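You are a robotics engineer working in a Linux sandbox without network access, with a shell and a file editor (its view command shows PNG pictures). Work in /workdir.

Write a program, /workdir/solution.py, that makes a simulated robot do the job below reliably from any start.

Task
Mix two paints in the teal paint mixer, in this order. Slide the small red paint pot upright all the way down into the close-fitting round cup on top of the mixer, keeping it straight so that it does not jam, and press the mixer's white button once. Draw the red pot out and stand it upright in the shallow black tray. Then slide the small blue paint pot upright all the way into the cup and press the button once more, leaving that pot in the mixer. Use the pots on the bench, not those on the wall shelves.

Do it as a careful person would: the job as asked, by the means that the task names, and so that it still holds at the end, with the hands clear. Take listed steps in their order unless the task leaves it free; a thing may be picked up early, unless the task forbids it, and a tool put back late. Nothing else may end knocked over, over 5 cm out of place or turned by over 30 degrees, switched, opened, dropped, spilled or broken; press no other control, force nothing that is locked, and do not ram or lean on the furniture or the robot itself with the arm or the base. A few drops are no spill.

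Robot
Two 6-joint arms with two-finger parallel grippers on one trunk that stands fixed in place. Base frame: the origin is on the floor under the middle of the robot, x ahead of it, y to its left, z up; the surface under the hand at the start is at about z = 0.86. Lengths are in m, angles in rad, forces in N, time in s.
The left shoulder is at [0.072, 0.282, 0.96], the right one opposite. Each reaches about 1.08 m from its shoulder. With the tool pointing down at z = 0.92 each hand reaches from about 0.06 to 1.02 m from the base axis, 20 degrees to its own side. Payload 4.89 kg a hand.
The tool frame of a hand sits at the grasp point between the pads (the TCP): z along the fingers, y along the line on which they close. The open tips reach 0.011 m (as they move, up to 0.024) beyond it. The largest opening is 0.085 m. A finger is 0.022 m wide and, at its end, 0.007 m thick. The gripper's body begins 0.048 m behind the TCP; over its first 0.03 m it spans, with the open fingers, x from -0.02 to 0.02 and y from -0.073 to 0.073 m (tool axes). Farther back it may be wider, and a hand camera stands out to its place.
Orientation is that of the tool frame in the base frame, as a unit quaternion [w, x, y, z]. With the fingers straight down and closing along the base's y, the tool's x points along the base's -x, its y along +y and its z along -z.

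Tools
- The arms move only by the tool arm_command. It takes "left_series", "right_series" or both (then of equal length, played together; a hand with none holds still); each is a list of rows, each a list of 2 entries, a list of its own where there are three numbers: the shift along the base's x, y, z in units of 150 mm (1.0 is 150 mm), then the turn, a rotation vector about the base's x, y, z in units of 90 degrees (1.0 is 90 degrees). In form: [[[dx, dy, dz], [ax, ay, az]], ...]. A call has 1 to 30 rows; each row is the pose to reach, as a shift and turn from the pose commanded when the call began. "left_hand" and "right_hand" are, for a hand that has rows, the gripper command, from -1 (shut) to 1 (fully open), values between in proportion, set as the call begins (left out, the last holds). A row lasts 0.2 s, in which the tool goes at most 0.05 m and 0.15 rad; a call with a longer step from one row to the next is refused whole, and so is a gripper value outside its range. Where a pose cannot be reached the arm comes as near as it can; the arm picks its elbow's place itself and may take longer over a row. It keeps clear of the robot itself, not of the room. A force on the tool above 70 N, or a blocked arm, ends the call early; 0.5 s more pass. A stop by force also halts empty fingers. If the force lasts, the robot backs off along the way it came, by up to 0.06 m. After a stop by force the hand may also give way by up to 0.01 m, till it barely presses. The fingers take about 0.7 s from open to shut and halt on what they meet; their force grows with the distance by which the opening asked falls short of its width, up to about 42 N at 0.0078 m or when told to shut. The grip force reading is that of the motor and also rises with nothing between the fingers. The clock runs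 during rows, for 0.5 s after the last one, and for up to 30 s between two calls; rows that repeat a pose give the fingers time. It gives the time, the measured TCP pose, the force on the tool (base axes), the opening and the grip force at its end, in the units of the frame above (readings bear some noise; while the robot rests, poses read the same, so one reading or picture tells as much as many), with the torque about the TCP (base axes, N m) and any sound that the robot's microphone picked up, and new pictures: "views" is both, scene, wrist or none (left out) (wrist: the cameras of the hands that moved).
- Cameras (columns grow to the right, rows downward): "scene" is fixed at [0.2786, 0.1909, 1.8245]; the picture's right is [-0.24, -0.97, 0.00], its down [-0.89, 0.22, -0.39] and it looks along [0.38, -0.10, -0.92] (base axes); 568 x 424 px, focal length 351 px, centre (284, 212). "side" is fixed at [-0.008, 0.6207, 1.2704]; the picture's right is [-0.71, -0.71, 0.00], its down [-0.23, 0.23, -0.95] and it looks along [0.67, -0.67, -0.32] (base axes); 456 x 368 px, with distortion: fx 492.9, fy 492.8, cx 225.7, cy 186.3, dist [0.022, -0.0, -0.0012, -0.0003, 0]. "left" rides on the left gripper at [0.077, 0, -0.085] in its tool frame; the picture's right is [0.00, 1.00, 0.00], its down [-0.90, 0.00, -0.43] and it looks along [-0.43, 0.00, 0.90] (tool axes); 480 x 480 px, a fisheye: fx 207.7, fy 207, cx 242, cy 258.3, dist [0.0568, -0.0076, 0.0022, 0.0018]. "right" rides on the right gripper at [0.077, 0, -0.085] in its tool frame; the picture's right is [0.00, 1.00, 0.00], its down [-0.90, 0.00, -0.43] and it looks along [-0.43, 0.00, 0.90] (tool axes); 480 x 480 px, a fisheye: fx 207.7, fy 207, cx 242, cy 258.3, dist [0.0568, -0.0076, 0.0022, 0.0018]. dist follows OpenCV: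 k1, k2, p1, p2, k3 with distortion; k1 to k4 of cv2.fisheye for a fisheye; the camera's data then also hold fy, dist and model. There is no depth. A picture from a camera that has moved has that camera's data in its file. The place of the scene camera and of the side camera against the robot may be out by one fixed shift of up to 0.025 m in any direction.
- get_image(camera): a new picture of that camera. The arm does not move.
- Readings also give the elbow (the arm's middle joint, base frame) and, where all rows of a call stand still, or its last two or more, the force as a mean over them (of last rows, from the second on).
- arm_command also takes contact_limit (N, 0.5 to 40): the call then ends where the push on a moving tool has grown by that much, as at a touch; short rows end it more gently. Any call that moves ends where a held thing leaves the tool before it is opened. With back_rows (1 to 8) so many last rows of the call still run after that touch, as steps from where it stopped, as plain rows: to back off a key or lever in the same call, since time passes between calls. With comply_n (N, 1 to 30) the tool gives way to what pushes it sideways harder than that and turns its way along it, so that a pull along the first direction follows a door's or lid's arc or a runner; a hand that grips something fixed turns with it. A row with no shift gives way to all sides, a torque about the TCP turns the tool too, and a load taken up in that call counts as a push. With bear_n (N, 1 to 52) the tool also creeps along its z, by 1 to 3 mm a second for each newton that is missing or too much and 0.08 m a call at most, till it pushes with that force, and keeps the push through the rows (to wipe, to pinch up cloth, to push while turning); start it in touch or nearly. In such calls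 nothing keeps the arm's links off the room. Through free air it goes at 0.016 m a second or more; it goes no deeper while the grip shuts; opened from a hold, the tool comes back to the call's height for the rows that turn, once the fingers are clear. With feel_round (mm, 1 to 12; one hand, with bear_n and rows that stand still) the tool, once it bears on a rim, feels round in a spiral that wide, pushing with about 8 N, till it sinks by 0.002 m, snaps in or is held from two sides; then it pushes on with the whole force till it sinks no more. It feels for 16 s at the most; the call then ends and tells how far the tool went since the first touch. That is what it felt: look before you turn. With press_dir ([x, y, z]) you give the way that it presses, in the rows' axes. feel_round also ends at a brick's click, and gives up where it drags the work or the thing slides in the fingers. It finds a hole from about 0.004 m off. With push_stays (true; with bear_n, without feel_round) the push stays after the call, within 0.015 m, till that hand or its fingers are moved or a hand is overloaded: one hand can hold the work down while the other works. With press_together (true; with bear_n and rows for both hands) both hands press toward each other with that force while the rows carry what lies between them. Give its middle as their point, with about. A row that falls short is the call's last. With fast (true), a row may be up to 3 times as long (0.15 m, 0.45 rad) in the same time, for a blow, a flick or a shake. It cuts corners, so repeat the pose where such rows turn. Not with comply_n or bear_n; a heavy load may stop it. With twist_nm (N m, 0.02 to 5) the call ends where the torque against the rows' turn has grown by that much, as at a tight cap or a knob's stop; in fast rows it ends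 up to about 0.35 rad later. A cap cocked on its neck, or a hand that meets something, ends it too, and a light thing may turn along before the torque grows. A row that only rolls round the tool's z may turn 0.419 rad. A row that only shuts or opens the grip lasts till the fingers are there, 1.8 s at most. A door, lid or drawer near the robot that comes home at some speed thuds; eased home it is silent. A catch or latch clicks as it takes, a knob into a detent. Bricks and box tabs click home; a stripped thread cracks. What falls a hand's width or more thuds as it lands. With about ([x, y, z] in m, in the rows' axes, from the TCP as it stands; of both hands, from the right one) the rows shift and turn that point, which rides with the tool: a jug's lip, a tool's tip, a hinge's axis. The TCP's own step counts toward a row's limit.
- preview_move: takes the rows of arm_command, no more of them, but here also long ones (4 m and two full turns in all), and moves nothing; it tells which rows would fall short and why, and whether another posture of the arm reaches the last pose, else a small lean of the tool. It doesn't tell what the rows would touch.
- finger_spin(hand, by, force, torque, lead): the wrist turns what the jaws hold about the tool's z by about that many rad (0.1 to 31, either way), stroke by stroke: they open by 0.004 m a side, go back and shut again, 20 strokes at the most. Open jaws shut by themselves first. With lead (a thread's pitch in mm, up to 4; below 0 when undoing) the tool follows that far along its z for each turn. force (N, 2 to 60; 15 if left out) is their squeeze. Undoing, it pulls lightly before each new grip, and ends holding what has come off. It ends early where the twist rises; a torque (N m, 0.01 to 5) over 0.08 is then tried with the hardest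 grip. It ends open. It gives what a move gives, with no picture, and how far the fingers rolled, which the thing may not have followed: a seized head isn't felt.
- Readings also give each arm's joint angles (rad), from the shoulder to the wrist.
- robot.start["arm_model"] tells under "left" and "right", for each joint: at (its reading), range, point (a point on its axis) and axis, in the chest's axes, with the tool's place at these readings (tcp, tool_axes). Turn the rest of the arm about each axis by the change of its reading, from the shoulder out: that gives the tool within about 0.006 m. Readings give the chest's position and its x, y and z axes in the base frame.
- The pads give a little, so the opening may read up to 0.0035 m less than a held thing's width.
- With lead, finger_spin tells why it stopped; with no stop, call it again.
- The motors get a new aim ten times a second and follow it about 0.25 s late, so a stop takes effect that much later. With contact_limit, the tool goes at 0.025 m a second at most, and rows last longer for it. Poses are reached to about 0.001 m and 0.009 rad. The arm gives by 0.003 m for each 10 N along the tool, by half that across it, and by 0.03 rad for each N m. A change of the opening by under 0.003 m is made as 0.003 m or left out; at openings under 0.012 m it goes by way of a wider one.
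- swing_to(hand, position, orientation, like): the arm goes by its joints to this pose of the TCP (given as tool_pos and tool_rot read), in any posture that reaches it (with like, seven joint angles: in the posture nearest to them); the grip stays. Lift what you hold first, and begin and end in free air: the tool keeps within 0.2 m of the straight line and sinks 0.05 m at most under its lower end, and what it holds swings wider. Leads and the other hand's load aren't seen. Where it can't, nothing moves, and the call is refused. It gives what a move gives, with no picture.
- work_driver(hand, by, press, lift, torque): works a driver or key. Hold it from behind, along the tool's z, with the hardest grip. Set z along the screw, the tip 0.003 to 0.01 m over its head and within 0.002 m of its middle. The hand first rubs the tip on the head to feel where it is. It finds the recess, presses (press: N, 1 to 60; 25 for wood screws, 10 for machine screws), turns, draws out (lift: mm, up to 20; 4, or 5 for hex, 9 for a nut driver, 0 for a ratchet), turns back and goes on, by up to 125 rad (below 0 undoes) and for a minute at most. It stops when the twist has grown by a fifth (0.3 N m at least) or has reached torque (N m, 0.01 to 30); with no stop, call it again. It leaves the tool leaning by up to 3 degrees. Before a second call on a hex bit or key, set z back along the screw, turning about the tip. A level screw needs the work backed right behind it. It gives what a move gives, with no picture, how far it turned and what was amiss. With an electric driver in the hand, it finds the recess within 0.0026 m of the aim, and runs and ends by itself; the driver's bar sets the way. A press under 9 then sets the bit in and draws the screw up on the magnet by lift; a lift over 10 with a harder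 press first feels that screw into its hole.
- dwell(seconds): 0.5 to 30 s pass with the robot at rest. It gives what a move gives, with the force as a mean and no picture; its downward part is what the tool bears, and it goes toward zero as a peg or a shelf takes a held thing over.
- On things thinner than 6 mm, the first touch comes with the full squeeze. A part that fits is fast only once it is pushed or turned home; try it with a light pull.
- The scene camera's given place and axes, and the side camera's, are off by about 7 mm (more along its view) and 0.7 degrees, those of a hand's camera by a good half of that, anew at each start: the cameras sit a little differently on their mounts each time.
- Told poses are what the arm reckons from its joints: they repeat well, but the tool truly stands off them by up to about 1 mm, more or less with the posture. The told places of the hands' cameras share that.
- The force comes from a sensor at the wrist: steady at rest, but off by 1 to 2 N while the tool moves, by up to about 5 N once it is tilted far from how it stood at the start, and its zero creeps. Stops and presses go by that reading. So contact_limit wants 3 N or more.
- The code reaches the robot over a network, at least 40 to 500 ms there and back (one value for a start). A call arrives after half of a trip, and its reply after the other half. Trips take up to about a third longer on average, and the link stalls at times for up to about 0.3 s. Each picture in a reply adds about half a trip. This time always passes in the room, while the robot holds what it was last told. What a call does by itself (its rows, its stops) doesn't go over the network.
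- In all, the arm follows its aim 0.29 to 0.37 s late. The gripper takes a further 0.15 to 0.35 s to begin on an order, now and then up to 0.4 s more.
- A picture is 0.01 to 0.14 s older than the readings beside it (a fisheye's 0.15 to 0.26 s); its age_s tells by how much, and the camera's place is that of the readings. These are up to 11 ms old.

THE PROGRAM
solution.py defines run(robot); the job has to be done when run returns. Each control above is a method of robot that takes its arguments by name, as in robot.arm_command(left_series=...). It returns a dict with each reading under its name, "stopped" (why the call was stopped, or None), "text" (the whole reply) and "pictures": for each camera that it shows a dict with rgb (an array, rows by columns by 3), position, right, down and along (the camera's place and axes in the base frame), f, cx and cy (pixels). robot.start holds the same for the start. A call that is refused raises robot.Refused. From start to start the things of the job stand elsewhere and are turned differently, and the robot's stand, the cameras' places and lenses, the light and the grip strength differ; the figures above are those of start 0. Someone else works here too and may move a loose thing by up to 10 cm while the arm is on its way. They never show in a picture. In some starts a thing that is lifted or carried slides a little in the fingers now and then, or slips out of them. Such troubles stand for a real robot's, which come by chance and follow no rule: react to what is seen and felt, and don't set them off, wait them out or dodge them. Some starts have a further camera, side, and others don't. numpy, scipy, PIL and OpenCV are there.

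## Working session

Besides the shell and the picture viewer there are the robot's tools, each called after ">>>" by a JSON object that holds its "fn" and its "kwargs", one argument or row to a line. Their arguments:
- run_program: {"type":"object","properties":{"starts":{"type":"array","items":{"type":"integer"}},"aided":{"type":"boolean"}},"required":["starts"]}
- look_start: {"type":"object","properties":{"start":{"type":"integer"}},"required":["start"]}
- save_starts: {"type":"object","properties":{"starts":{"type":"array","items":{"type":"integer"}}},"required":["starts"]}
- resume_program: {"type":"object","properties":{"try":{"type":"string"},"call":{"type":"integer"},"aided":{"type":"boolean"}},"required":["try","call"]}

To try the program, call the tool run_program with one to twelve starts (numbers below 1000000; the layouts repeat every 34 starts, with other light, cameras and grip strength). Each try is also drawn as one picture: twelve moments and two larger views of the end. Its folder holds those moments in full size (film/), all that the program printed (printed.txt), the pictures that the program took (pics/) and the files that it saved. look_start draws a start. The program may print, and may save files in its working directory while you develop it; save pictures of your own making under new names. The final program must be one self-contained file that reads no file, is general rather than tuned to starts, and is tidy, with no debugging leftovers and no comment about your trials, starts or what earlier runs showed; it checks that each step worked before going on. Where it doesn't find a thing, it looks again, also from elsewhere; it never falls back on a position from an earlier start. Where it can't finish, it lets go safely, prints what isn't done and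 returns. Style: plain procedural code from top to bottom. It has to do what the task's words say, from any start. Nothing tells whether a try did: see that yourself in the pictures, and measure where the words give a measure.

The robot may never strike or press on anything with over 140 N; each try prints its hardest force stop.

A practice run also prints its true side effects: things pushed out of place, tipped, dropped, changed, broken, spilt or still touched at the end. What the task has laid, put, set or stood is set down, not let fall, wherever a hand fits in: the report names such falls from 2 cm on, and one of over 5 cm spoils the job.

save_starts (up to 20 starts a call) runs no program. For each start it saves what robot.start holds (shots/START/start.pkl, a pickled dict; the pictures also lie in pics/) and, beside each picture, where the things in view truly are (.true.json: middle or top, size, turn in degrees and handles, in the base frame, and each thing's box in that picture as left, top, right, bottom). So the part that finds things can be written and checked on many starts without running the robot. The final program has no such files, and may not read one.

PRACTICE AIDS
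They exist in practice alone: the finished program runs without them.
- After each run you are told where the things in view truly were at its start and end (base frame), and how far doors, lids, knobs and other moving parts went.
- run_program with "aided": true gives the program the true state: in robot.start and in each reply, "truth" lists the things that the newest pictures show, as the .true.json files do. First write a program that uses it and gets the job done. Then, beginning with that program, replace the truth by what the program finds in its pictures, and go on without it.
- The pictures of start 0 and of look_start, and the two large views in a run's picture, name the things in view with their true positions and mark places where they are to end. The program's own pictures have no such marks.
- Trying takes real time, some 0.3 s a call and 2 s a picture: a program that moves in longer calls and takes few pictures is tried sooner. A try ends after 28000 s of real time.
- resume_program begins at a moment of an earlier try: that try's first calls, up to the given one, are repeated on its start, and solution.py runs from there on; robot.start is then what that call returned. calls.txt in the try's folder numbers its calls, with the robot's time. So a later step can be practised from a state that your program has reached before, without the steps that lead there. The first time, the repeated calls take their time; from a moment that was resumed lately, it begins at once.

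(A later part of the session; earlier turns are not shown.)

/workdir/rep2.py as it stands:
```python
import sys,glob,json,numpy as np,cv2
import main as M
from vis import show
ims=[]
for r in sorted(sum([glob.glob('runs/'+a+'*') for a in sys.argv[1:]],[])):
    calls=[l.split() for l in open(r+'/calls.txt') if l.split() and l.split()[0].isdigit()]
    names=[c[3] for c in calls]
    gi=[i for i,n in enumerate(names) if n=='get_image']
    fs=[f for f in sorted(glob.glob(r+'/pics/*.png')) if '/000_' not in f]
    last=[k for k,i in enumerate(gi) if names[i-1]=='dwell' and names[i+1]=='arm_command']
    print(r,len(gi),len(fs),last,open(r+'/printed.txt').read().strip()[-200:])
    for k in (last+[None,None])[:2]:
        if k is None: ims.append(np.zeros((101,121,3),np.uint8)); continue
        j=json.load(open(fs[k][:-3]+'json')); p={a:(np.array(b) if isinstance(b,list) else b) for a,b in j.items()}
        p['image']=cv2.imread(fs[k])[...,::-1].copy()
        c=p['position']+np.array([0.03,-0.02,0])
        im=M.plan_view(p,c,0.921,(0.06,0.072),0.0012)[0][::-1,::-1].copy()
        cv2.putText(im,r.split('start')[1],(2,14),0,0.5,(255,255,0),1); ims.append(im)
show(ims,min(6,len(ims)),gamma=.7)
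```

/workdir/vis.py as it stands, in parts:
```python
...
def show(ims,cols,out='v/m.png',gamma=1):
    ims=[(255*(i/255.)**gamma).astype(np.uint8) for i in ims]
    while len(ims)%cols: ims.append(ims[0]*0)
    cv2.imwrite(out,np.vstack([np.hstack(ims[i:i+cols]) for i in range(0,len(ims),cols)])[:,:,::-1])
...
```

>>> {"fn": "run_program", "kwargs": {
  "starts": [216,217,218,219,220,221,222,223,224,225,226,227]
}}

```text
start 216: the program ran to its end; ended at 171 s after 128 calls; force stops 0; side effects: none; picture: runs/029_start216/film.png
truly, at the start (base frame, m): bright paint pot middle [0.468, 0.162, 0.883], turned -147.0 degrees; paint mixer cup top [0.935, -0.06, 0.926], turned -90.0 degrees; paint mixer shake button middle [0.865, -0.03, 0.923], slid to -0.0 (shut 0.0, open 0.002); badge tray inside top [0.52, -0.149, 0.863], turned 0.0 degrees; bright paint pot middle [0.449, 0.094, 0.883], turned -23.0 degrees; badge press lever middle [0.798, -0.25, 1.191], turned to -0.0 degrees (shut 0.0, open 35.0); badge press ram middle [0.82, -0.25, 1.043], slid to -0.0 (shut 0.0, open 0.087); badge tray middle [0.52, -0.149, 0.87], turned 0.0 degrees; badge blank middle [0.635, -0.209, 0.862], turned -90.0 degrees; sponge middle [0.52, 0.33, 0.876]; badge blank middle [0.635, -0.129, 0.862], turned -90.0 degrees; raw robot casting middle [0.655, 0.16, 0.896], turned -90.0 degrees; raw dragon casting middle [0.655, 0.25, 0.913], turned -90.0 degrees
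truly, at the end (base frame, m): bright paint pot middle [0.522, -0.147, 0.887], turned -45.0 degrees; paint mixer cup top [0.935, -0.06, 0.926], turned 32.0 degrees; paint mixer shake button middle [0.865, -0.03, 0.923], slid to -0.0 (shut 0.0, open 0.002); badge tray inside top [0.52, -0.149, 0.863], turned 0.0 degrees; bright paint pot middle [0.935, -0.06, 0.949], turned -51.0 degrees; raw robot casting middle [0.655, 0.16, 0.896], turned -90.0 degrees; sponge middle [0.52, 0.33, 0.876]; raw dragon casting middle [0.655, 0.25, 0.913], turned -90.0 degrees; badge tray middle [0.52, -0.149, 0.87], turned 0.0 degrees; bright paint pot middle [0.735, 0.011, 0.883], turned 0.0 degrees; curing box start button middle [0.77, 0.23, 0.903], slid to -0.0 (shut 0.0, open 0.002); badge blank middle [0.635, -0.129, 0.862], turned -90.0 degrees; water jug middle [0.595, 0.47, 0.932], turned -90.0 degrees; night bus bagged disc middle [0.556, -0.599, 0.876], turned -86.0 degrees; slow tide bagged disc middle [0.555, -0.6, 0.865], turned -90.0 degrees
truly, parts that move: paint mixer shake button slides from 0 (shut) to 2 (open) mm: -0 at the start, -0 to 2.5 on the way, -0 at the end; badge press lever turns from 0 (shut) to 35 (open) degrees: -0 at the start, -0 to -0 on the way, -0 at the end; badge press ram slides from 0 (shut) to 87 (open) mm: -0 at the start, -0 to -0 on the way, -0 at the end; curing box start button slides from 0 (shut) to 2 (open) mm: -0 at the start, -0 to -0 on the way, -0 at the end; curing box hood turns from 0 (shut) to 85 (open) degrees: -0 at the start, -0 to -0 on the way, -0 at the end; paint mixer spinning cup turns from 0 (shut) to 360 (open) degrees: 0 at the start, -0.7 to 1318.4 on the way, 1318.4 at the end; sleeve sealer dwell knob turns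 from 0 (shut) to 60 (open) degrees: 0 at the start, 0 to 0 on the way, 0 at the end

start 217: the program ran to its end; ended at 175 s after 128 calls; force stops 0; side effects: none; picture: runs/029_start217/film.png
truly, at the start (base frame, m): bright paint pot middle [0.499, 0.202, 0.883], turned -126.0 degrees; paint mixer cup top [0.935, -0.06, 0.926], turned -90.0 degrees; paint mixer shake button middle [0.865, -0.03, 0.923], slid to -0.0 (shut 0.0, open 0.002); badge tray inside top [0.52, -0.268, 0.863], turned 0.0 degrees; bright paint pot middle [0.563, 0.038, 0.883], turned -89.0 degrees; badge press lever middle [0.798, -0.25, 1.191], turned to -0.0 degrees (shut 0.0, open 35.0); badge tray middle [0.52, -0.268, 0.87], turned 0.0 degrees; badge press ram middle [0.82, -0.25, 1.043], slid to -0.0 (shut 0.0, open 0.087); raw robot casting middle [0.655, 0.16, 0.896], turned -90.0 degrees; sponge middle [0.52, 0.33, 0.876]; raw dragon casting middle [0.655, 0.25, 0.913], turned -90.0 degrees; badge blank middle [0.635, -0.248, 0.862], turned -90.0 degrees; badge blank middle [0.635, -0.328, 0.862], turned -90.0 degrees; bright paint pot middle [0.735, -0.108, 0.883], turned 0.0 degrees; curing box start button middle [0.77, 0.23, 0.903], slid to -0.0 (shut 0.0, open 0.002); sleeve sealer dwell knob middle [0.75, -0.475, 0.919], turned to 0.0 degrees (shut 0.0, open 60.0)
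truly, at the end (base frame, m): bright paint pot middle [0.52, -0.266, 0.887], turned -167.0 degrees; paint mixer cup top [0.935, -0.06, 0.926], turned 77.0 degrees; paint mixer shake button middle [0.865, -0.03, 0.923], slid to -0.0 (shut 0.0, open 0.002); badge tray inside top [0.52, -0.268, 0.863], turned 0.0 degrees; bright paint pot middle [0.936, -0.06, 0.949], turned 103.0 degrees; raw robot casting middle [0.655, 0.16, 0.896], turned -90.0 degrees; sponge middle [0.52, 0.33, 0.876]; raw dragon casting middle [0.655, 0.25, 0.913], turned -90.0 degrees; curing box start button middle [0.77, 0.23, 0.903], slid to -0.0 (shut 0.0, open 0.002); water jug middle [0.595, 0.47, 0.932], turned -90.0 degrees; bright paint pot middle [0.735, -0.108, 0.883], turned 0.0 degrees; night bus bagged disc middle [0.556, -0.599, 0.876], turned -86.0 degrees; slow tide bagged disc middle [0.555, -0.6, 0.865], turned -90.0 degrees
truly, parts that move: paint mixer shake button slides from 0 (shut) to 2 (open) mm: -0 at the start, -0 to 2.5 on the way, -0 at the end; badge press lever turns from 0 (shut) to 35 (open) degrees: -0 at the start, -0 to -0 on the way, -0 at the end; badge press ram slides from 0 (shut) to 87 (open) mm: -0 at the start, -0 to -0 on the way, -0 at the end; curing box start button slides from 0 (shut) to 2 (open) mm: -0 at the start, -0 to -0 on the way, -0 at the end; sleeve sealer dwell knob turns from 0 (shut) to 60 (open) degrees: 0 at the start, 0 to 0 on the way, 0 at the end; curing box hood turns from 0 (shut) to 85 (open) degrees: -0 at the start, -0 to -0 on the way, -0 at the end; paint mixer spinning cup turns from 0 (shut) to 360 (open) degrees: 0 at the start, -746.7 to 561.1 on the way, 553.1 at the end; ultrasonic bath start button slides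 from 0 (shut) to 2 (open) mm: -0 at the start, -0 to -0 on the way, -0 at the end

start 218: the program ran to its end; ended at 185 s after 139 calls; force stops 0; side effects: none; picture: runs/029_start218/film.png
truly, at the start (base frame, m): bright paint pot middle [0.591, 0.112, 0.883], turned -124.0 degrees; paint mixer cup top [0.985, -0.06, 0.926], turned -90.0 degrees; paint mixer shake button middle [0.915, -0.03, 0.923], slid to -0.0 (shut 0.0, open 0.002); badge tray inside top [0.622, -0.23, 0.863], turned 0.0 degrees; bright paint pot middle [0.593, 0.024, 0.883], turned 124.0 degrees; badge press lever middle [0.848, -0.25, 1.191], turned to -0.0 degrees (shut 0.0, open 35.0); badge tray middle [0.622, -0.23, 0.87], turned 0.0 degrees; sponge middle [0.57, 0.33, 0.876]; raw robot casting middle [0.705, 0.16, 0.896], turned -90.0 degrees; raw dragon casting middle [0.705, 0.25, 0.913], turned -90.0 degrees; badge press ram middle [0.87, -0.25, 1.043], slid to -0.0 (shut 0.0, open 0.087); badge blank middle [0.737, -0.29, 0.862], turned -90.0 degrees; badge blank middle [0.737, -0.21, 0.862], turned -90.0 degrees
truly, at the end (base frame, m): bright paint pot middle [0.625, -0.227, 0.887], turned 23.0 degrees; paint mixer cup top [0.985, -0.06, 0.926], turned -73.0 degrees; paint mixer shake button middle [0.915, -0.03, 0.923], slid to -0.0 (shut 0.0, open 0.002); badge tray inside top [0.622, -0.23, 0.863], turned 0.0 degrees; bright paint pot middle [0.985, -0.06, 0.949], turned -38.0 degrees; sponge middle [0.57, 0.33, 0.876]; raw robot casting middle [0.705, 0.16, 0.896], turned -90.0 degrees; raw dragon casting middle [0.705, 0.25, 0.913], turned -90.0 degrees; curing box start button middle [0.82, 0.23, 0.903], slid to -0.0 (shut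 0.0, open 0.002); water jug middle [0.645, 0.47, 0.932], turned -90.0 degrees
truly, parts that move: paint mixer shake button slides from 0 (shut) to 2 (open) mm: -0 at the start, -0 to 2.5 on the way, -0 at the end; badge press lever turns from 0 (shut) to 35 (open) degrees: -0 at the start, -0 to -0 on the way, -0 at the end; badge press ram slides from 0 (shut) to 87 (open) mm: -0 at the start, -0 to -0 on the way, -0 at the end; curing box start button slides from 0 (shut) to 2 (open) mm: -0 at the start, -0 to -0 on the way, -0 at the end; curing box hood turns from 0 (shut) to 85 (open) degrees: -0 at the start, -0 to -0 on the way, -0 at the end; sleeve sealer dwell knob turns from 0 (shut) to 60 (open) degrees: 0 at the start, 0 to 0 on the way, 0 at the end; paint mixer spinning cup turns from 0 (shut) to 360 (open) degrees: 0 at the start, -130.3 to 1233.3 on the way, 703 at the end; ultrasonic bath start button slides from 0 (shut) to 2 (open) mm: -0 at the start, -0 to -0 on the way, -0 at the end

start 219: the program ran to its end; ended at 178 s after 136 calls; force stops 0; side effects: none; picture: runs/029_start219/film.png
truly, at the start (base frame, m): bright paint pot middle [0.659, 0.107, 0.883], turned -113.0 degrees; paint mixer cup top [0.885, -0.01, 0.926], turned -90.0 degrees; paint mixer shake button middle [0.815, 0.02, 0.923], slid to -0.0 (shut 0.0, open 0.002); badge tray inside top [0.515, -0.18, 0.863], turned 0.0 degrees; bright paint pot middle [0.548, -0.029, 0.883], turned -177.0 degrees; badge press lever middle [0.748, -0.2, 1.191], turned to -0.0 degrees (shut 0.0, open 35.0); badge press ram middle [0.77, -0.2, 1.043], slid to -0.0 (shut 0.0, open 0.087); badge tray middle [0.515, -0.18, 0.87], turned 0.0 degrees
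truly, at the end (base frame, m): bright paint pot middle [0.517, -0.179, 0.887], turned 139.0 degrees; paint mixer cup top [0.885, -0.01, 0.926], turned -59.0 degrees; paint mixer shake button middle [0.815, 0.02, 0.923], slid to -0.0 (shut 0.0, open 0.002); badge tray inside top [0.515, -0.18, 0.863], turned 0.0 degrees; bright paint pot middle [0.886, -0.011, 0.949], turned -30.0 degrees; raw robot casting middle [0.605, 0.21, 0.896], turned -90.0 degrees; raw dragon casting middle [0.605, 0.3, 0.913], turned -90.0 degrees; sponge middle [0.47, 0.38, 0.876]; curing box start button middle [0.72, 0.28, 0.903], slid to -0.0 (shut 0.0, open 0.002); bright paint pot middle [0.73, -0.02, 0.883], turned 0.0 degrees; badge tray middle [0.515, -0.18, 0.87], turned 0.0 degrees; night bus bagged disc middle [0.506, -0.549, 0.876], turned -86.0 degrees; badge blank middle [0.63, -0.16, 0.862], turned -90.0 degrees; slow tide bagged disc middle [0.505, -0.55, 0.865], turned -90.0 degrees; curing box hood middle [0.864, 0.21, 0.985], turned to -0.0 degrees (shut 0.0, open 85.0); badge press lever middle [0.748, -0.2, 1.191], turned to -0.0 degrees (shut 0.0, open 35.0)
truly, parts that move: paint mixer shake button slides from 0 (shut) to 2 (open) mm: -0 at the start, -0 to 2.5 on the way, -0 at the end; badge press lever turns from 0 (shut) to 35 (open) degrees: -0 at the start, -0 to -0 on the way, -0 at the end; badge press ram slides from 0 (shut) to 87 (open) mm: -0 at the start, -0 to -0 on the way, -0 at the end; curing box start button slides from 0 (shut) to 2 (open) mm: -0 at the start, -0 to -0 on the way, -0 at the end; paint mixer spinning cup turns from 0 (shut) to 360 (open) degrees: 0 at the start, -752.7 to 328.9 on the way, 328.9 at the end; curing box hood turns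 from 0 (shut) to 85 (open) degrees: -0 at the start, -0 to -0 on the way, -0 at the end; sleeve sealer dwell knob turns from 0 (shut) to 60 (open) degrees: 0 at the start, 0 to 0 on the way, 0 at the end

start 220: the program ran to its end; ended at 162 s after 130 calls; force stops 0; side effects: none; picture: runs/029_start220/film.png
truly, at the start (base frame, m): bright paint pot middle [0.433, 0.352, 0.883], turned 88.0 degrees; paint mixer cup top [0.935, -0.01, 0.926], turned -90.0 degrees; paint mixer shake button middle [0.865, 0.02, 0.923], slid to -0.0 (shut 0.0, open 0.002); badge tray inside top [0.52, -0.086, 0.863], turned 0.0 degrees; bright paint pot middle [0.64, 0.053, 0.883], turned -22.0 degrees; raw robot casting middle [0.655, 0.21, 0.896], turned -90.0 degrees; raw dragon casting middle [0.655, 0.3, 0.913], turned -90.0 degrees; sponge middle [0.52, 0.38, 0.876]; badge press lever middle [0.798, -0.2, 1.191], turned to -0.0 degrees (shut 0.0, open 35.0); badge tray middle [0.52, -0.086, 0.87], turned 0.0 degrees; curing box start button middle [0.77, 0.28, 0.903], slid to -0.0 (shut 0.0, open 0.002); bright paint pot middle [0.735, 0.074, 0.883], turned 0.0 degrees; badge blank middle [0.635, -0.146, 0.862], turned -90.0 degrees; water jug middle [0.595, 0.52, 0.932], turned -90.0 degrees; badge blank middle [0.635, -0.066, 0.862], turned -90.0 degrees; badge press ram middle [0.82, -0.2, 1.043], slid to -0.0 (shut 0.0, open 0.087)
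truly, at the end (base frame, m): bright paint pot middle [0.521, -0.086, 0.887], turned 0.0 degrees; paint mixer cup top [0.935, -0.01, 0.926], turned 63.0 degrees; paint mixer shake button middle [0.865, 0.02, 0.923], slid to -0.0 (shut 0.0, open 0.002); badge tray inside top [0.52, -0.086, 0.863], turned 0.0 degrees; bright paint pot middle [0.935, -0.01, 0.949], turned -180.0 degrees; raw robot casting middle [0.655, 0.21, 0.896], turned -90.0 degrees; badge tray middle [0.52, -0.086, 0.87], turned 0.0 degrees; raw dragon casting middle [0.655, 0.3, 0.913], turned -90.0 degrees; sponge middle [0.52, 0.38, 0.876]; badge blank middle [0.635, -0.066, 0.862], turned -90.0 degrees; bright paint pot middle [0.735, 0.074, 0.883], turned 0.0 degrees; badge blank middle [0.635, -0.146, 0.862], turned -90.0 degrees; curing box start button middle [0.77, 0.28, 0.903], slid to -0.0 (shut 0.0, open 0.002); night bus bagged disc middle [0.556, -0.549, 0.876], turned -86.0 degrees; slow tide bagged disc middle [0.555, -0.55, 0.865], turned -90.0 degrees
truly, parts that move: paint mixer shake button slides from 0 (shut) to 2 (open) mm: -0 at the start, -0 to 2.5 on the way, -0 at the end; badge press lever turns from 0 (shut) to 35 (open) degrees: -0 at the start, -0 to -0 on the way, -0 at the end; curing box start button slides from 0 (shut) to 2 (open) mm: -0 at the start, -0 to -0 on the way, -0 at the end; badge press ram slides from 0 (shut) to 87 (open) mm: -0 at the start, -0 to -0 on the way, -0 at the end; curing box hood turns from 0 (shut) to 85 (open) degrees: -0 at the start, -0 to -0 on the way, -0 at the end; paint mixer spinning cup turns from 0 (shut) to 360 (open) degrees: 0 at the start, -1106.7 to 306.8 on the way, -512.7 at the end; ultrasonic bath start button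 slides from 0 (shut) to 2 (open) mm: -0 at the start, -0 to -0 on the way, -0 at the end; sleeve sealer dwell knob turns from 0 (shut) to 60 (open) degrees: 0 at the start, 0 to 0 on the way, 0 at the end

start 221: the program ran to its end; ended at 197 s after 128 calls; force stops 0; side effects: none; picture: runs/029_start221/film.png
truly, at the start (base frame, m): bright paint pot middle [0.386, -0.062, 0.883], turned 179.0 degrees; paint mixer cup top [0.885, -0.01, 0.926], turned -90.0 degrees; paint mixer shake button middle [0.815, 0.02, 0.923], slid to -0.0 (shut 0.0, open 0.002); badge tray inside top [0.47, -0.218, 0.863], turned 0.0 degrees; bright paint pot middle [0.396, 0.006, 0.883], turned -133.0 degrees; badge press lever middle [0.748, -0.2, 1.191], turned to -0.0 degrees (shut 0.0, open 35.0); badge press ram middle [0.77, -0.2, 1.043], slid to -0.0 (shut 0.0, open 0.087); badge tray middle [0.47, -0.218, 0.87], turned 0.0 degrees; badge blank middle [0.585, -0.198, 0.862], turned -90.0 degrees; badge blank middle [0.585, -0.278, 0.862], turned -90.0 degrees; raw robot casting middle [0.605, 0.21, 0.896], turned -90.0 degrees; bright paint pot middle [0.685, -0.058, 0.883], turned 0.0 degrees; sleeve sealer dwell knob middle [0.7, -0.425, 0.919], turned to 0.0 degrees (shut 0.0, open 60.0); raw dragon casting middle [0.605, 0.3, 0.913], turned -90.0 degrees; sponge middle [0.47, 0.38, 0.876]; curing box start button middle [0.72, 0.28, 0.903], slid to -0.0 (shut 0.0, open 0.002)
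truly, at the end (base frame, m): bright paint pot middle [0.469, -0.216, 0.887], turned 140.0 degrees; paint mixer cup top [0.885, -0.01, 0.926], turned 146.0 degrees; paint mixer shake button middle [0.815, 0.02, 0.923], slid to -0.0 (shut 0.0, open 0.002); badge tray inside top [0.47, -0.218, 0.863], turned 0.0 degrees; bright paint pot middle [0.885, -0.01, 0.949], turned 45.0 degrees; raw robot casting middle [0.605, 0.21, 0.896], turned -90.0 degrees; raw dragon casting middle [0.605, 0.3, 0.913], turned -90.0 degrees; sponge middle [0.47, 0.38, 0.876]; bright paint pot middle [0.685, -0.058, 0.883], turned 0.0 degrees; curing box start button middle [0.72, 0.28, 0.903], slid to -0.0 (shut 0.0, open 0.002); night bus bagged disc middle [0.506, -0.549, 0.876], turned -86.0 degrees; slow tide bagged disc middle [0.505, -0.55, 0.865], turned -90.0 degrees; badge tray middle [0.47, -0.218, 0.87], turned 0.0 degrees; badge blank middle [0.585, -0.198, 0.862], turned -90.0 degrees; curing box hood middle [0.864, 0.21, 0.985], turned to -0.0 degrees (shut 0.0, open 85.0); badge press lever middle [0.748, -0.2, 1.191], turned to -0.0 degrees (shut 0.0, open 35.0)
truly, parts that move: paint mixer shake button slides from 0 (shut) to 2 (open) mm: -0 at the start, -0 to 2.5 on the way, -0 at the end; badge press lever turns from 0 (shut) to 35 (open) degrees: -0 at the start, -0 to -0 on the way, -0 at the end; badge press ram slides from 0 (shut) to 87 (open) mm: -0 at the start, -0 to -0 on the way, -0 at the end; sleeve sealer dwell knob turns from 0 (shut) to 60 (open) degrees: 0 at the start, 0 to 0 on the way, 0 at the end; curing box start button slides from 0 (shut) to 2 (open) mm: -0 at the start, -0 to -0 on the way, -0 at the end; paint mixer spinning cup turns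 from 0 (shut) to 360 (open) degrees: 0 at the start, -549.9 to 483.5 on the way, 483.5 at the end; curing box hood turns from 0 (shut) to 85 (open) degrees: -0 at the start, -0 to -0 on the way, -0 at the end

start 222: the program ran to its end; ended at 186 s after 126 calls; force stops 0; side effects: none; picture: runs/029_start222/film.png
truly, at the start (base frame, m): bright paint pot middle [0.659, -0.036, 0.883], turned -40.0 degrees; paint mixer cup top [0.885, -0.01, 0.926], turned -90.0 degrees; paint mixer shake button middle [0.815, 0.02, 0.923], slid to -0.0 (shut 0.0, open 0.002); badge tray inside top [0.516, -0.18, 0.863], turned 0.0 degrees; bright paint pot middle [0.554, -0.019, 0.883], turned 101.0 degrees; badge press lever middle [0.748, -0.2, 1.191], turned to -0.0 degrees (shut 0.0, open 35.0); badge press ram middle [0.77, -0.2, 1.043], slid to -0.0 (shut 0.0, open 0.087); badge tray middle [0.516, -0.18, 0.87], turned 0.0 degrees; raw robot casting middle [0.605, 0.21, 0.896], turned -90.0 degrees; badge blank middle [0.631, -0.24, 0.862], turned -90.0 degrees; badge blank middle [0.631, -0.16, 0.862], turned -90.0 degrees; raw dragon casting middle [0.605, 0.3, 0.913], turned -90.0 degrees; sponge middle [0.47, 0.38, 0.876]; sleeve sealer dwell knob middle [0.7, -0.425, 0.919], turned to 0.0 degrees (shut 0.0, open 60.0); curing box start button middle [0.72, 0.28, 0.903], slid to -0.0 (shut 0.0, open 0.002)
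truly, at the end (base frame, m): bright paint pot middle [0.519, -0.179, 0.887], turned 77.0 degrees; paint mixer cup top [0.885, -0.01, 0.926], turned 56.0 degrees; paint mixer shake button middle [0.815, 0.02, 0.923], slid to -0.0 (shut 0.0, open 0.002); badge tray inside top [0.516, -0.18, 0.863], turned 0.0 degrees; bright paint pot middle [0.886, -0.01, 0.949], turned 130.0 degrees; raw robot casting middle [0.605, 0.21, 0.896], turned -90.0 degrees; raw dragon casting middle [0.605, 0.3, 0.913], turned -90.0 degrees; sponge middle [0.47, 0.38, 0.876]; curing box start button middle [0.72, 0.28, 0.903], slid to -0.0 (shut 0.0, open 0.002); bright paint pot middle [0.731, -0.02, 0.883], turned 0.0 degrees; badge tray middle [0.516, -0.18, 0.87], turned 0.0 degrees; night bus bagged disc middle [0.506, -0.549, 0.876], turned -86.0 degrees; badge blank middle [0.631, -0.16, 0.862], turned -90.0 degrees; slow tide bagged disc middle [0.505, -0.55, 0.865], turned -90.0 degrees; curing box hood middle [0.864, 0.21, 0.985], turned to -0.0 degrees (shut 0.0, open 85.0); badge press lever middle [0.748, -0.2, 1.191], turned to -0.0 degrees (shut 0.0, open 35.0)
truly, parts that move: paint mixer shake button slides from 0 (shut) to 2 (open) mm: -0 at the start, -0 to 2.5 on the way, -0 at the end; badge press lever turns from 0 (shut) to 35 (open) degrees: -0 at the start, -0 to -0 on the way, -0 at the end; badge press ram slides from 0 (shut) to 87 (open) mm: -0 at the start, -0 to -0 on the way, -0 at the end; sleeve sealer dwell knob turns from 0 (shut) to 60 (open) degrees: 0 at the start, 0 to 0 on the way, 0 at the end; curing box start button slides from 0 (shut) to 2 (open) mm: -0 at the start, -0 to -0 on the way, -0 at the end; paint mixer spinning cup turns from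 0 (shut) to 360 (open) degrees: 0 at the start, -676.1 to 887.7 on the way, 214.4 at the end; curing box hood turns from 0 (shut) to 85 (open) degrees: -0 at the start, -0 to -0 on the way, -0 at the end

start 223: the program ran to its end; ended at 189 s after 126 calls; force stops 0; side effects: none; picture: runs/029_start223/film.png
truly, at the start (base frame, m): bright paint pot middle [0.39, 0.096, 0.883], turned -89.0 degrees; paint mixer cup top [0.885, -0.06, 0.926], turned -90.0 degrees; paint mixer shake button middle [0.815, -0.03, 0.923], slid to -0.0 (shut 0.0, open 0.002); badge tray inside top [0.47, -0.153, 0.863], turned 0.0 degrees; bright paint pot middle [0.532, 0.034, 0.883], turned -91.0 degrees; badge press lever middle [0.748, -0.25, 1.191], turned to -0.0 degrees (shut 0.0, open 35.0); badge press ram middle [0.77, -0.25, 1.043], slid to -0.0 (shut 0.0, open 0.087); raw robot casting middle [0.605, 0.16, 0.896], turned -90.0 degrees; raw dragon casting middle [0.605, 0.25, 0.913], turned -90.0 degrees; badge tray middle [0.47, -0.153, 0.87], turned 0.0 degrees; badge blank middle [0.585, -0.213, 0.862], turned -90.0 degrees; badge blank middle [0.585, -0.133, 0.862], turned -90.0 degrees; curing box start button middle [0.72, 0.23, 0.903], slid to -0.0 (shut 0.0, open 0.002); sponge middle [0.47, 0.33, 0.876]; bright paint pot middle [0.685, 0.007, 0.883], turned 0.0 degrees; curing box hood middle [0.864, 0.16, 0.985], turned to -0.0 degrees (shut 0.0, open 85.0)
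truly, at the end (base frame, m): bright paint pot middle [0.472, -0.153, 0.887], turned -101.0 degrees; paint mixer cup top [0.885, -0.06, 0.926], turned -46.0 degrees; paint mixer shake button middle [0.815, -0.03, 0.923], slid to -0.0 (shut 0.0, open 0.002); badge tray inside top [0.47, -0.153, 0.863], turned 0.0 degrees; bright paint pot middle [0.885, -0.06, 0.949], turned -95.0 degrees; raw robot casting middle [0.605, 0.16, 0.896], turned -90.0 degrees; raw dragon casting middle [0.605, 0.25, 0.913], turned -90.0 degrees; sponge middle [0.47, 0.33, 0.876]; bright paint pot middle [0.685, 0.007, 0.883], turned 0.0 degrees; curing box start button middle [0.72, 0.23, 0.903], slid to -0.0 (shut 0.0, open 0.002); badge tray middle [0.47, -0.153, 0.87], turned 0.0 degrees; badge blank middle [0.585, -0.133, 0.862], turned -90.0 degrees; night bus bagged disc middle [0.506, -0.599, 0.876], turned -86.0 degrees; water jug middle [0.545, 0.47, 0.932], turned -90.0 degrees; slow tide bagged disc middle [0.505, -0.6, 0.865], turned -90.0 degrees; curing box hood middle [0.864, 0.16, 0.985], turned to -0.0 degrees (shut 0.0, open 85.0)
truly, parts that move: paint mixer shake button slides from 0 (shut) to 2 (open) mm: -0 at the start, -0 to 2.5 on the way, -0 at the end; badge press lever turns from 0 (shut) to 35 (open) degrees: -0 at the start, -0 to -0 on the way, -0 at the end; badge press ram slides from 0 (shut) to 87 (open) mm: -0 at the start, -0 to -0 on the way, -0 at the end; curing box start button slides from 0 (shut) to 2 (open) mm: -0 at the start, -0 to -0 on the way, -0 at the end; curing box hood turns from 0 (shut) to 85 (open) degrees: -0 at the start, -0 to -0 on the way, -0 at the end; ultrasonic bath start button slides from 0 (shut) to 2 (open) mm: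 -0 at the start, -0 to -0 on the way, -0 at the end; paint mixer spinning cup turns from 0 (shut) to 360 (open) degrees: 0 at the start, -744.6 to 921.1 on the way, 675.7 at the end; sleeve sealer dwell knob turns from 0 (shut) to 60 (open) degrees: 0 at the start, 0 to 0 on the way, 0 at the end

start 224: the program ran to its end; ended at 182 s after 136 calls; force stops 0; side effects: none; picture: runs/029_start224/film.png
truly, at the start (base frame, m): bright paint pot middle [0.548, -0.006, 0.883], turned -44.0 degrees; paint mixer cup top [0.885, -0.01, 0.926], turned -90.0 degrees; paint mixer shake button middle [0.815, 0.02, 0.923], slid to -0.0 (shut 0.0, open 0.002); badge tray inside top [0.524, -0.18, 0.863], turned 0.0 degrees; bright paint pot middle [0.508, 0.176, 0.883], turned 90.0 degrees; badge press lever middle [0.748, -0.2, 1.191], turned to -0.0 degrees (shut 0.0, open 35.0); raw robot casting middle [0.605, 0.21, 0.896], turned -90.0 degrees; badge press ram middle [0.77, -0.2, 1.043], slid to -0.0 (shut 0.0, open 0.087); raw dragon casting middle [0.605, 0.3, 0.913], turned -90.0 degrees; badge tray middle [0.524, -0.18, 0.87], turned 0.0 degrees; sponge middle [0.47, 0.38, 0.876]; curing box start button middle [0.72, 0.28, 0.903], slid to -0.0 (shut 0.0, open 0.002); badge blank middle [0.639, -0.16, 0.862], turned -90.0 degrees; badge blank middle [0.639, -0.24, 0.862], turned -90.0 degrees
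truly, at the end (base frame, m): bright paint pot middle [0.526, -0.177, 0.887], turned 151.0 degrees; paint mixer cup top [0.885, -0.01, 0.926], turned -76.0 degrees; paint mixer shake button middle [0.815, 0.02, 0.923], slid to -0.0 (shut 0.0, open 0.002); badge tray inside top [0.524, -0.18, 0.863], turned 0.0 degrees; bright paint pot middle [0.884, -0.01, 0.949], turned -75.0 degrees; raw robot casting middle [0.605, 0.21, 0.896], turned -90.0 degrees; raw dragon casting middle [0.605, 0.3, 0.913], turned -90.0 degrees; sponge middle [0.47, 0.38, 0.876]; curing box start button middle [0.72, 0.28, 0.903], slid to -0.0 (shut 0.0, open 0.002); bright paint pot middle [0.739, -0.02, 0.883], turned 0.0 degrees; badge tray middle [0.524, -0.18, 0.87], turned 0.0 degrees; night bus bagged disc middle [0.506, -0.549, 0.876], turned -86.0 degrees; badge blank middle [0.639, -0.16, 0.862], turned -90.0 degrees; slow tide bagged disc middle [0.505, -0.55, 0.865], turned -90.0 degrees; curing box hood middle [0.864, 0.21, 0.985], turned to -0.0 degrees (shut 0.0, open 85.0); badge press lever middle [0.748, -0.2, 1.191], turned to -0.0 degrees (shut 0.0, open 35.0)
truly, parts that move: paint mixer shake button slides from 0 (shut) to 2 (open) mm: -0 at the start, -0 to 2.5 on the way, -0 at the end; badge press lever turns from 0 (shut) to 35 (open) degrees: -0 at the start, -0 to -0 on the way, -0 at the end; badge press ram slides from 0 (shut) to 87 (open) mm: -0 at the start, -0 to -0 on the way, -0 at the end; curing box start button slides from 0 (shut) to 2 (open) mm: -0 at the start, -0 to -0 on the way, -0 at the end; paint mixer spinning cup turns from 0 (shut) to 360 (open) degrees: 0 at the start, -942.2 to 583.4 on the way, -14.3 at the end; curing box hood turns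 from 0 (shut) to 85 (open) degrees: -0 at the start, -0 to -0 on the way, -0 at the end; sleeve sealer dwell knob turns from 0 (shut) to 60 (open) degrees: 0 at the start, 0 to 0 on the way, 0 at the end

start 225: the program ran to its end; ended at 229 s after 164 calls; force stops 0; side effects: none; picture: runs/029_start225/film.png
truly, at the start (base frame, m): bright paint pot middle [0.483, 0.11, 0.883], turned -39.0 degrees; paint mixer cup top [0.885, 0.04, 0.926], turned -90.0 degrees; paint mixer shake button middle [0.815, 0.07, 0.923], slid to -0.0 (shut 0.0, open 0.002); badge tray inside top [0.47, -0.066, 0.863], turned 0.0 degrees; bright paint pot middle [0.384, 0.061, 0.883], turned 101.0 degrees; raw robot casting middle [0.605, 0.26, 0.896], turned -90.0 degrees; raw dragon casting middle [0.605, 0.35, 0.913], turned -90.0 degrees; badge press lever middle [0.748, -0.15, 1.191], turned to -0.0 degrees (shut 0.0, open 35.0); sponge middle [0.47, 0.43, 0.876]; badge tray middle [0.47, -0.066, 0.87], turned 0.0 degrees; water jug middle [0.545, 0.57, 0.932], turned -90.0 degrees
truly, at the end (base frame, m): bright paint pot middle [0.47, -0.065, 0.887], turned 65.0 degrees; paint mixer cup top [0.885, 0.04, 0.926], turned 147.0 degrees; paint mixer shake button middle [0.815, 0.07, 0.923], slid to -0.0 (shut 0.0, open 0.002); badge tray inside top [0.47, -0.066, 0.863], turned 0.0 degrees; bright paint pot middle [0.886, 0.04, 0.949], turned -114.0 degrees; raw robot casting middle [0.605, 0.26, 0.896], turned -90.0 degrees; badge tray middle [0.47, -0.066, 0.87], turned 0.0 degrees; bright paint pot middle [0.685, 0.094, 0.883], turned 0.0 degrees; badge blank middle [0.585, -0.046, 0.862], turned -90.0 degrees; raw dragon casting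 middle [0.605, 0.35, 0.913], turned -90.0 degrees; badge blank middle [0.585, -0.126, 0.862], turned -90.0 degrees; sponge middle [0.47, 0.43, 0.876]; badge press lever middle [0.748, -0.15, 1.191], turned to -0.0 degrees (shut 0.0, open 35.0); night bus bagged disc middle [0.506, -0.499, 0.876], turned -86.0 degrees; badge press ram middle [0.77, -0.15, 1.043], slid to -0.0 (shut 0.0, open 0.087); disc mailer middle [0.475, -0.67, 0.868], turned -90.0 degrees
truly, parts that move: paint mixer shake button slides from 0 (shut) to 2 (open) mm: -0 at the start, -0 to 2.5 on the way, -0 at the end; badge press lever turns from 0 (shut) to 35 (open) degrees: -0 at the start, -0 to -0 on the way, -0 at the end; badge press ram slides from 0 (shut) to 87 (open) mm: -0 at the start, -0 to -0 on the way, -0 at the end; paint mixer spinning cup turns from 0 (shut) to 360 (open) degrees: 0 at the start, -957.4 to 169.7 on the way, -957.4 at the end; curing box start button slides from 0 (shut) to 2 (open) mm: -0 at the start, -0 to -0 on the way, -0 at the end; curing box hood turns from 0 (shut) to 85 (open) degrees: -0 at the start, -0 to -0 on the way, -0 at the end; sleeve sealer dwell knob turns from 0 (shut) to 60 (open) degrees: 0 at the start, 0 to 0 on the way, 0 at the end

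start 226: the program ran to its end; ended at 179 s after 127 calls; force stops 0; side effects: none; picture: runs/029_start226/film.png
truly, at the start (base frame, m): bright paint pot middle [0.507, 0.091, 0.883], turned 21.0 degrees; paint mixer cup top [0.935, -0.01, 0.926], turned -90.0 degrees; paint mixer shake button middle [0.865, 0.02, 0.923], slid to -0.0 (shut 0.0, open 0.002); badge tray inside top [0.52, -0.221, 0.863], turned 0.0 degrees; bright paint pot middle [0.689, -0.15, 0.883], turned 32.0 degrees; badge press lever middle [0.798, -0.2, 1.191], turned to -0.0 degrees (shut 0.0, open 35.0); raw robot casting middle [0.655, 0.21, 0.896], turned -90.0 degrees; badge tray middle [0.52, -0.221, 0.87], turned 0.0 degrees; badge press ram middle [0.82, -0.2, 1.043], slid to -0.0 (shut 0.0, open 0.087); raw dragon casting middle [0.655, 0.3, 0.913], turned -90.0 degrees; badge blank middle [0.635, -0.281, 0.862], turned -90.0 degrees; badge blank middle [0.635, -0.201, 0.862], turned -90.0 degrees; sponge middle [0.52, 0.38, 0.876]; sleeve sealer dwell knob middle [0.75, -0.425, 0.919], turned to 0.0 degrees (shut 0.0, open 60.0); curing box start button middle [0.77, 0.28, 0.903], slid to -0.0 (shut 0.0, open 0.002); bright paint pot middle [0.735, -0.061, 0.883], turned 0.0 degrees
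truly, at the end (base frame, m): bright paint pot middle [0.521, -0.218, 0.887], turned -32.0 degrees; paint mixer cup top [0.935, -0.01, 0.926], turned 116.0 degrees; paint mixer shake button middle [0.865, 0.02, 0.923], slid to -0.0 (shut 0.0, open 0.002); badge tray inside top [0.52, -0.221, 0.863], turned 0.0 degrees; bright paint pot middle [0.935, -0.01, 0.949], turned -50.0 degrees; raw robot casting middle [0.655, 0.21, 0.896], turned -90.0 degrees; raw dragon casting middle [0.655, 0.3, 0.913], turned -90.0 degrees; sponge middle [0.52, 0.38, 0.876]; bright paint pot middle [0.735, -0.061, 0.883], turned 0.0 degrees; curing box start button middle [0.77, 0.28, 0.903], slid to -0.0 (shut 0.0, open 0.002); badge tray middle [0.52, -0.221, 0.87], turned 0.0 degrees; night bus bagged disc middle [0.556, -0.549, 0.876], turned -86.0 degrees; slow tide bagged disc middle [0.555, -0.55, 0.865], turned -90.0 degrees; badge blank middle [0.635, -0.201, 0.862], turned -90.0 degrees
truly, parts that move: paint mixer shake button slides from 0 (shut) to 2 (open) mm: -0 at the start, -0 to 2.5 on the way, -0 at the end; badge press lever turns from 0 (shut) to 35 (open) degrees: -0 at the start, -0 to -0 on the way, -0 at the end; badge press ram slides from 0 (shut) to 87 (open) mm: -0 at the start, -0 to -0 on the way, -0 at the end; sleeve sealer dwell knob turns from 0 (shut) to 60 (open) degrees: 0 at the start, 0 to 0 on the way, 0 at the end; curing box start button slides from 0 (shut) to 2 (open) mm: -0 at the start, -0 to -0 on the way, -0 at the end; paint mixer spinning cup turns from 0 (shut) to 360 (open) degrees: 0 at the start, -661.5 to 1148.2 on the way, 513.7 at the end; curing box hood turns from 0 (shut) to 85 (open) degrees: -0 at the start, -0 to -0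 on the way, -0 at the end

start 227: the program ran to its end; ended at 174 s after 136 calls; force stops 0; side effects: none; picture: runs/029_start227/film.png
truly, at the start (base frame, m): bright paint pot middle [0.657, 0.04, 0.883], turned -11.0 degrees; paint mixer cup top [0.885, -0.06, 0.926], turned -90.0 degrees; paint mixer shake button middle [0.815, -0.03, 0.923], slid to -0.0 (shut 0.0, open 0.002); badge tray inside top [0.47, -0.273, 0.863], turned 0.0 degrees; bright paint pot middle [0.597, -0.088, 0.883], turned -139.0 degrees; raw robot casting middle [0.605, 0.16, 0.896], turned -90.0 degrees; raw dragon casting middle [0.605, 0.25, 0.913], turned -90.0 degrees; badge press lever middle [0.748, -0.25, 1.191], turned to -0.0 degrees (shut 0.0, open 35.0); curing box start button middle [0.72, 0.23, 0.903], slid to -0.0 (shut 0.0, open 0.002); sponge middle [0.47, 0.33, 0.876]; water jug middle [0.545, 0.47, 0.932], turned -90.0 degrees; curing box hood middle [0.864, 0.16, 0.985], turned to -0.0 degrees (shut 0.0, open 85.0); badge tray middle [0.47, -0.273, 0.87], turned 0.0 degrees; badge press ram middle [0.77, -0.25, 1.043], slid to -0.0 (shut 0.0, open 0.087); ultrasonic bath start button middle [0.792, 0.435, 0.963], slid to -0.0 (shut 0.0, open 0.002); badge blank middle [0.585, -0.253, 0.862], turned -90.0 degrees
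truly, at the end (base frame, m): bright paint pot middle [0.473, -0.272, 0.887], turned 109.0 degrees; paint mixer cup top [0.885, -0.06, 0.926], turned -93.0 degrees; paint mixer shake button middle [0.815, -0.03, 0.923], slid to -0.0 (shut 0.0, open 0.002); badge tray inside top [0.47, -0.273, 0.863], turned 0.0 degrees; bright paint pot middle [0.884, -0.06, 0.949], turned 97.0 degrees; raw robot casting middle [0.605, 0.16, 0.896], turned -90.0 degrees; raw dragon casting middle [0.605, 0.25, 0.913], turned -90.0 degrees; sponge middle [0.47, 0.33, 0.876]; curing box start button middle [0.72, 0.23, 0.903], slid to -0.0 (shut 0.0, open 0.002); bright paint pot middle [0.686, -0.115, 0.883], turned 0.0 degrees; water jug middle [0.545, 0.47, 0.932], turned -90.0 degrees; night bus bagged disc middle [0.506, -0.599, 0.876], turned -86.0 degrees; slow tide bagged disc middle [0.505, -0.6, 0.865], turned -90.0 degrees; curing box hood middle [0.864, 0.16, 0.985], turned to -0.0 degrees (shut 0.0, open 85.0)
truly, parts that move: paint mixer shake button slides from 0 (shut) to 2 (open) mm: -0 at the start, -0 to 2.5 on the way, -0 at the end; badge press lever turns from 0 (shut) to 35 (open) degrees: -0 at the start, -0 to -0 on the way, -0 at the end; curing box start button slides from 0 (shut) to 2 (open) mm: -0 at the start, -0 to -0 on the way, -0 at the end; curing box hood turns from 0 (shut) to 85 (open) degrees: -0 at the start, -0 to -0 on the way, -0 at the end; badge press ram slides from 0 (shut) to 87 (open) mm: -0 at the start, -0 to -0 on the way, -0 at the end; ultrasonic bath start button slides from 0 (shut) to 2 (open) mm: -0 at the start, -0 to -0 on the way, -0 at the end; paint mixer spinning cup turns from 0 (shut) to 360 (open) degrees: 0 at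 the start, -854.5 to 334.4 on the way, 3.1 at the end; sleeve sealer dwell knob turns from 0 (shut) to 60 (open) degrees: 0 at the start, 0 to 0 on the way, 0 at the end
```

```bash
cd /workdir && python rep2.py 029; cp v/m.png v/a.png
cat > sq2.py <<'E'
import sys,glob,cv2,numpy as np
from vis import show
ims=[]
for s in sys.argv[2:]:
    r='runs/%s_start%s'%(sys.argv[1],s)
    calls=[l.split() for l in open(r+'/calls.txt') if l.split() and l.split()[0].isdigit()]
    gi=[i for i,c in enumerate(calls) if c[3]=='get_image']
    fs=[f for f in sorted(glob.glob(r+'/pics/*.png')) if '/000_' not in f]
    row=[]
    for i,f in list(zip(gi,fs))[9:]:
        if calls[i-1][3]=='dwell' or (i+1<len(calls) and calls[i+1][3]=='dwell'): continue
        im=cv2.imread(f)[...,::-1]
        im=cv2.resize(im[110:350,120:360] if 'left' in f else im,(100,100),interpolation=cv2.INTER_AREA).copy()
        cv2.putText(im,'%s #%s'%(s,calls[i][0]),(1,11),0,0.38,(255,255,0),1); row.append(im)
    while len(row)%15: row.append(row[0]*0)
    ims+=row
show(ims,15,gamma=.7)
E
python sq2.py 029 218 219 224 225 227
```

```text
runs/029_start216 46 46 [23, 45] 
runs/029_start217 47 47 [24, 46] 
runs/029_start218 50 50 [27, 49] 
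runs/029_start219 49 49 [24, 48] 
runs/029_start220 47 47 [24, 46] 
runs/029_start221 47 47 [24, 46] 
runs/029_start222 45 45 [23, 44] 
runs/029_start223 45 45 [23, 44] 
runs/029_start224 49 49 [26, 48] 
runs/029_start225 59 59 [24, 58] 
runs/029_start226 46 46 [24, 45] 
runs/029_start227 49 49 [24, 48] 
```

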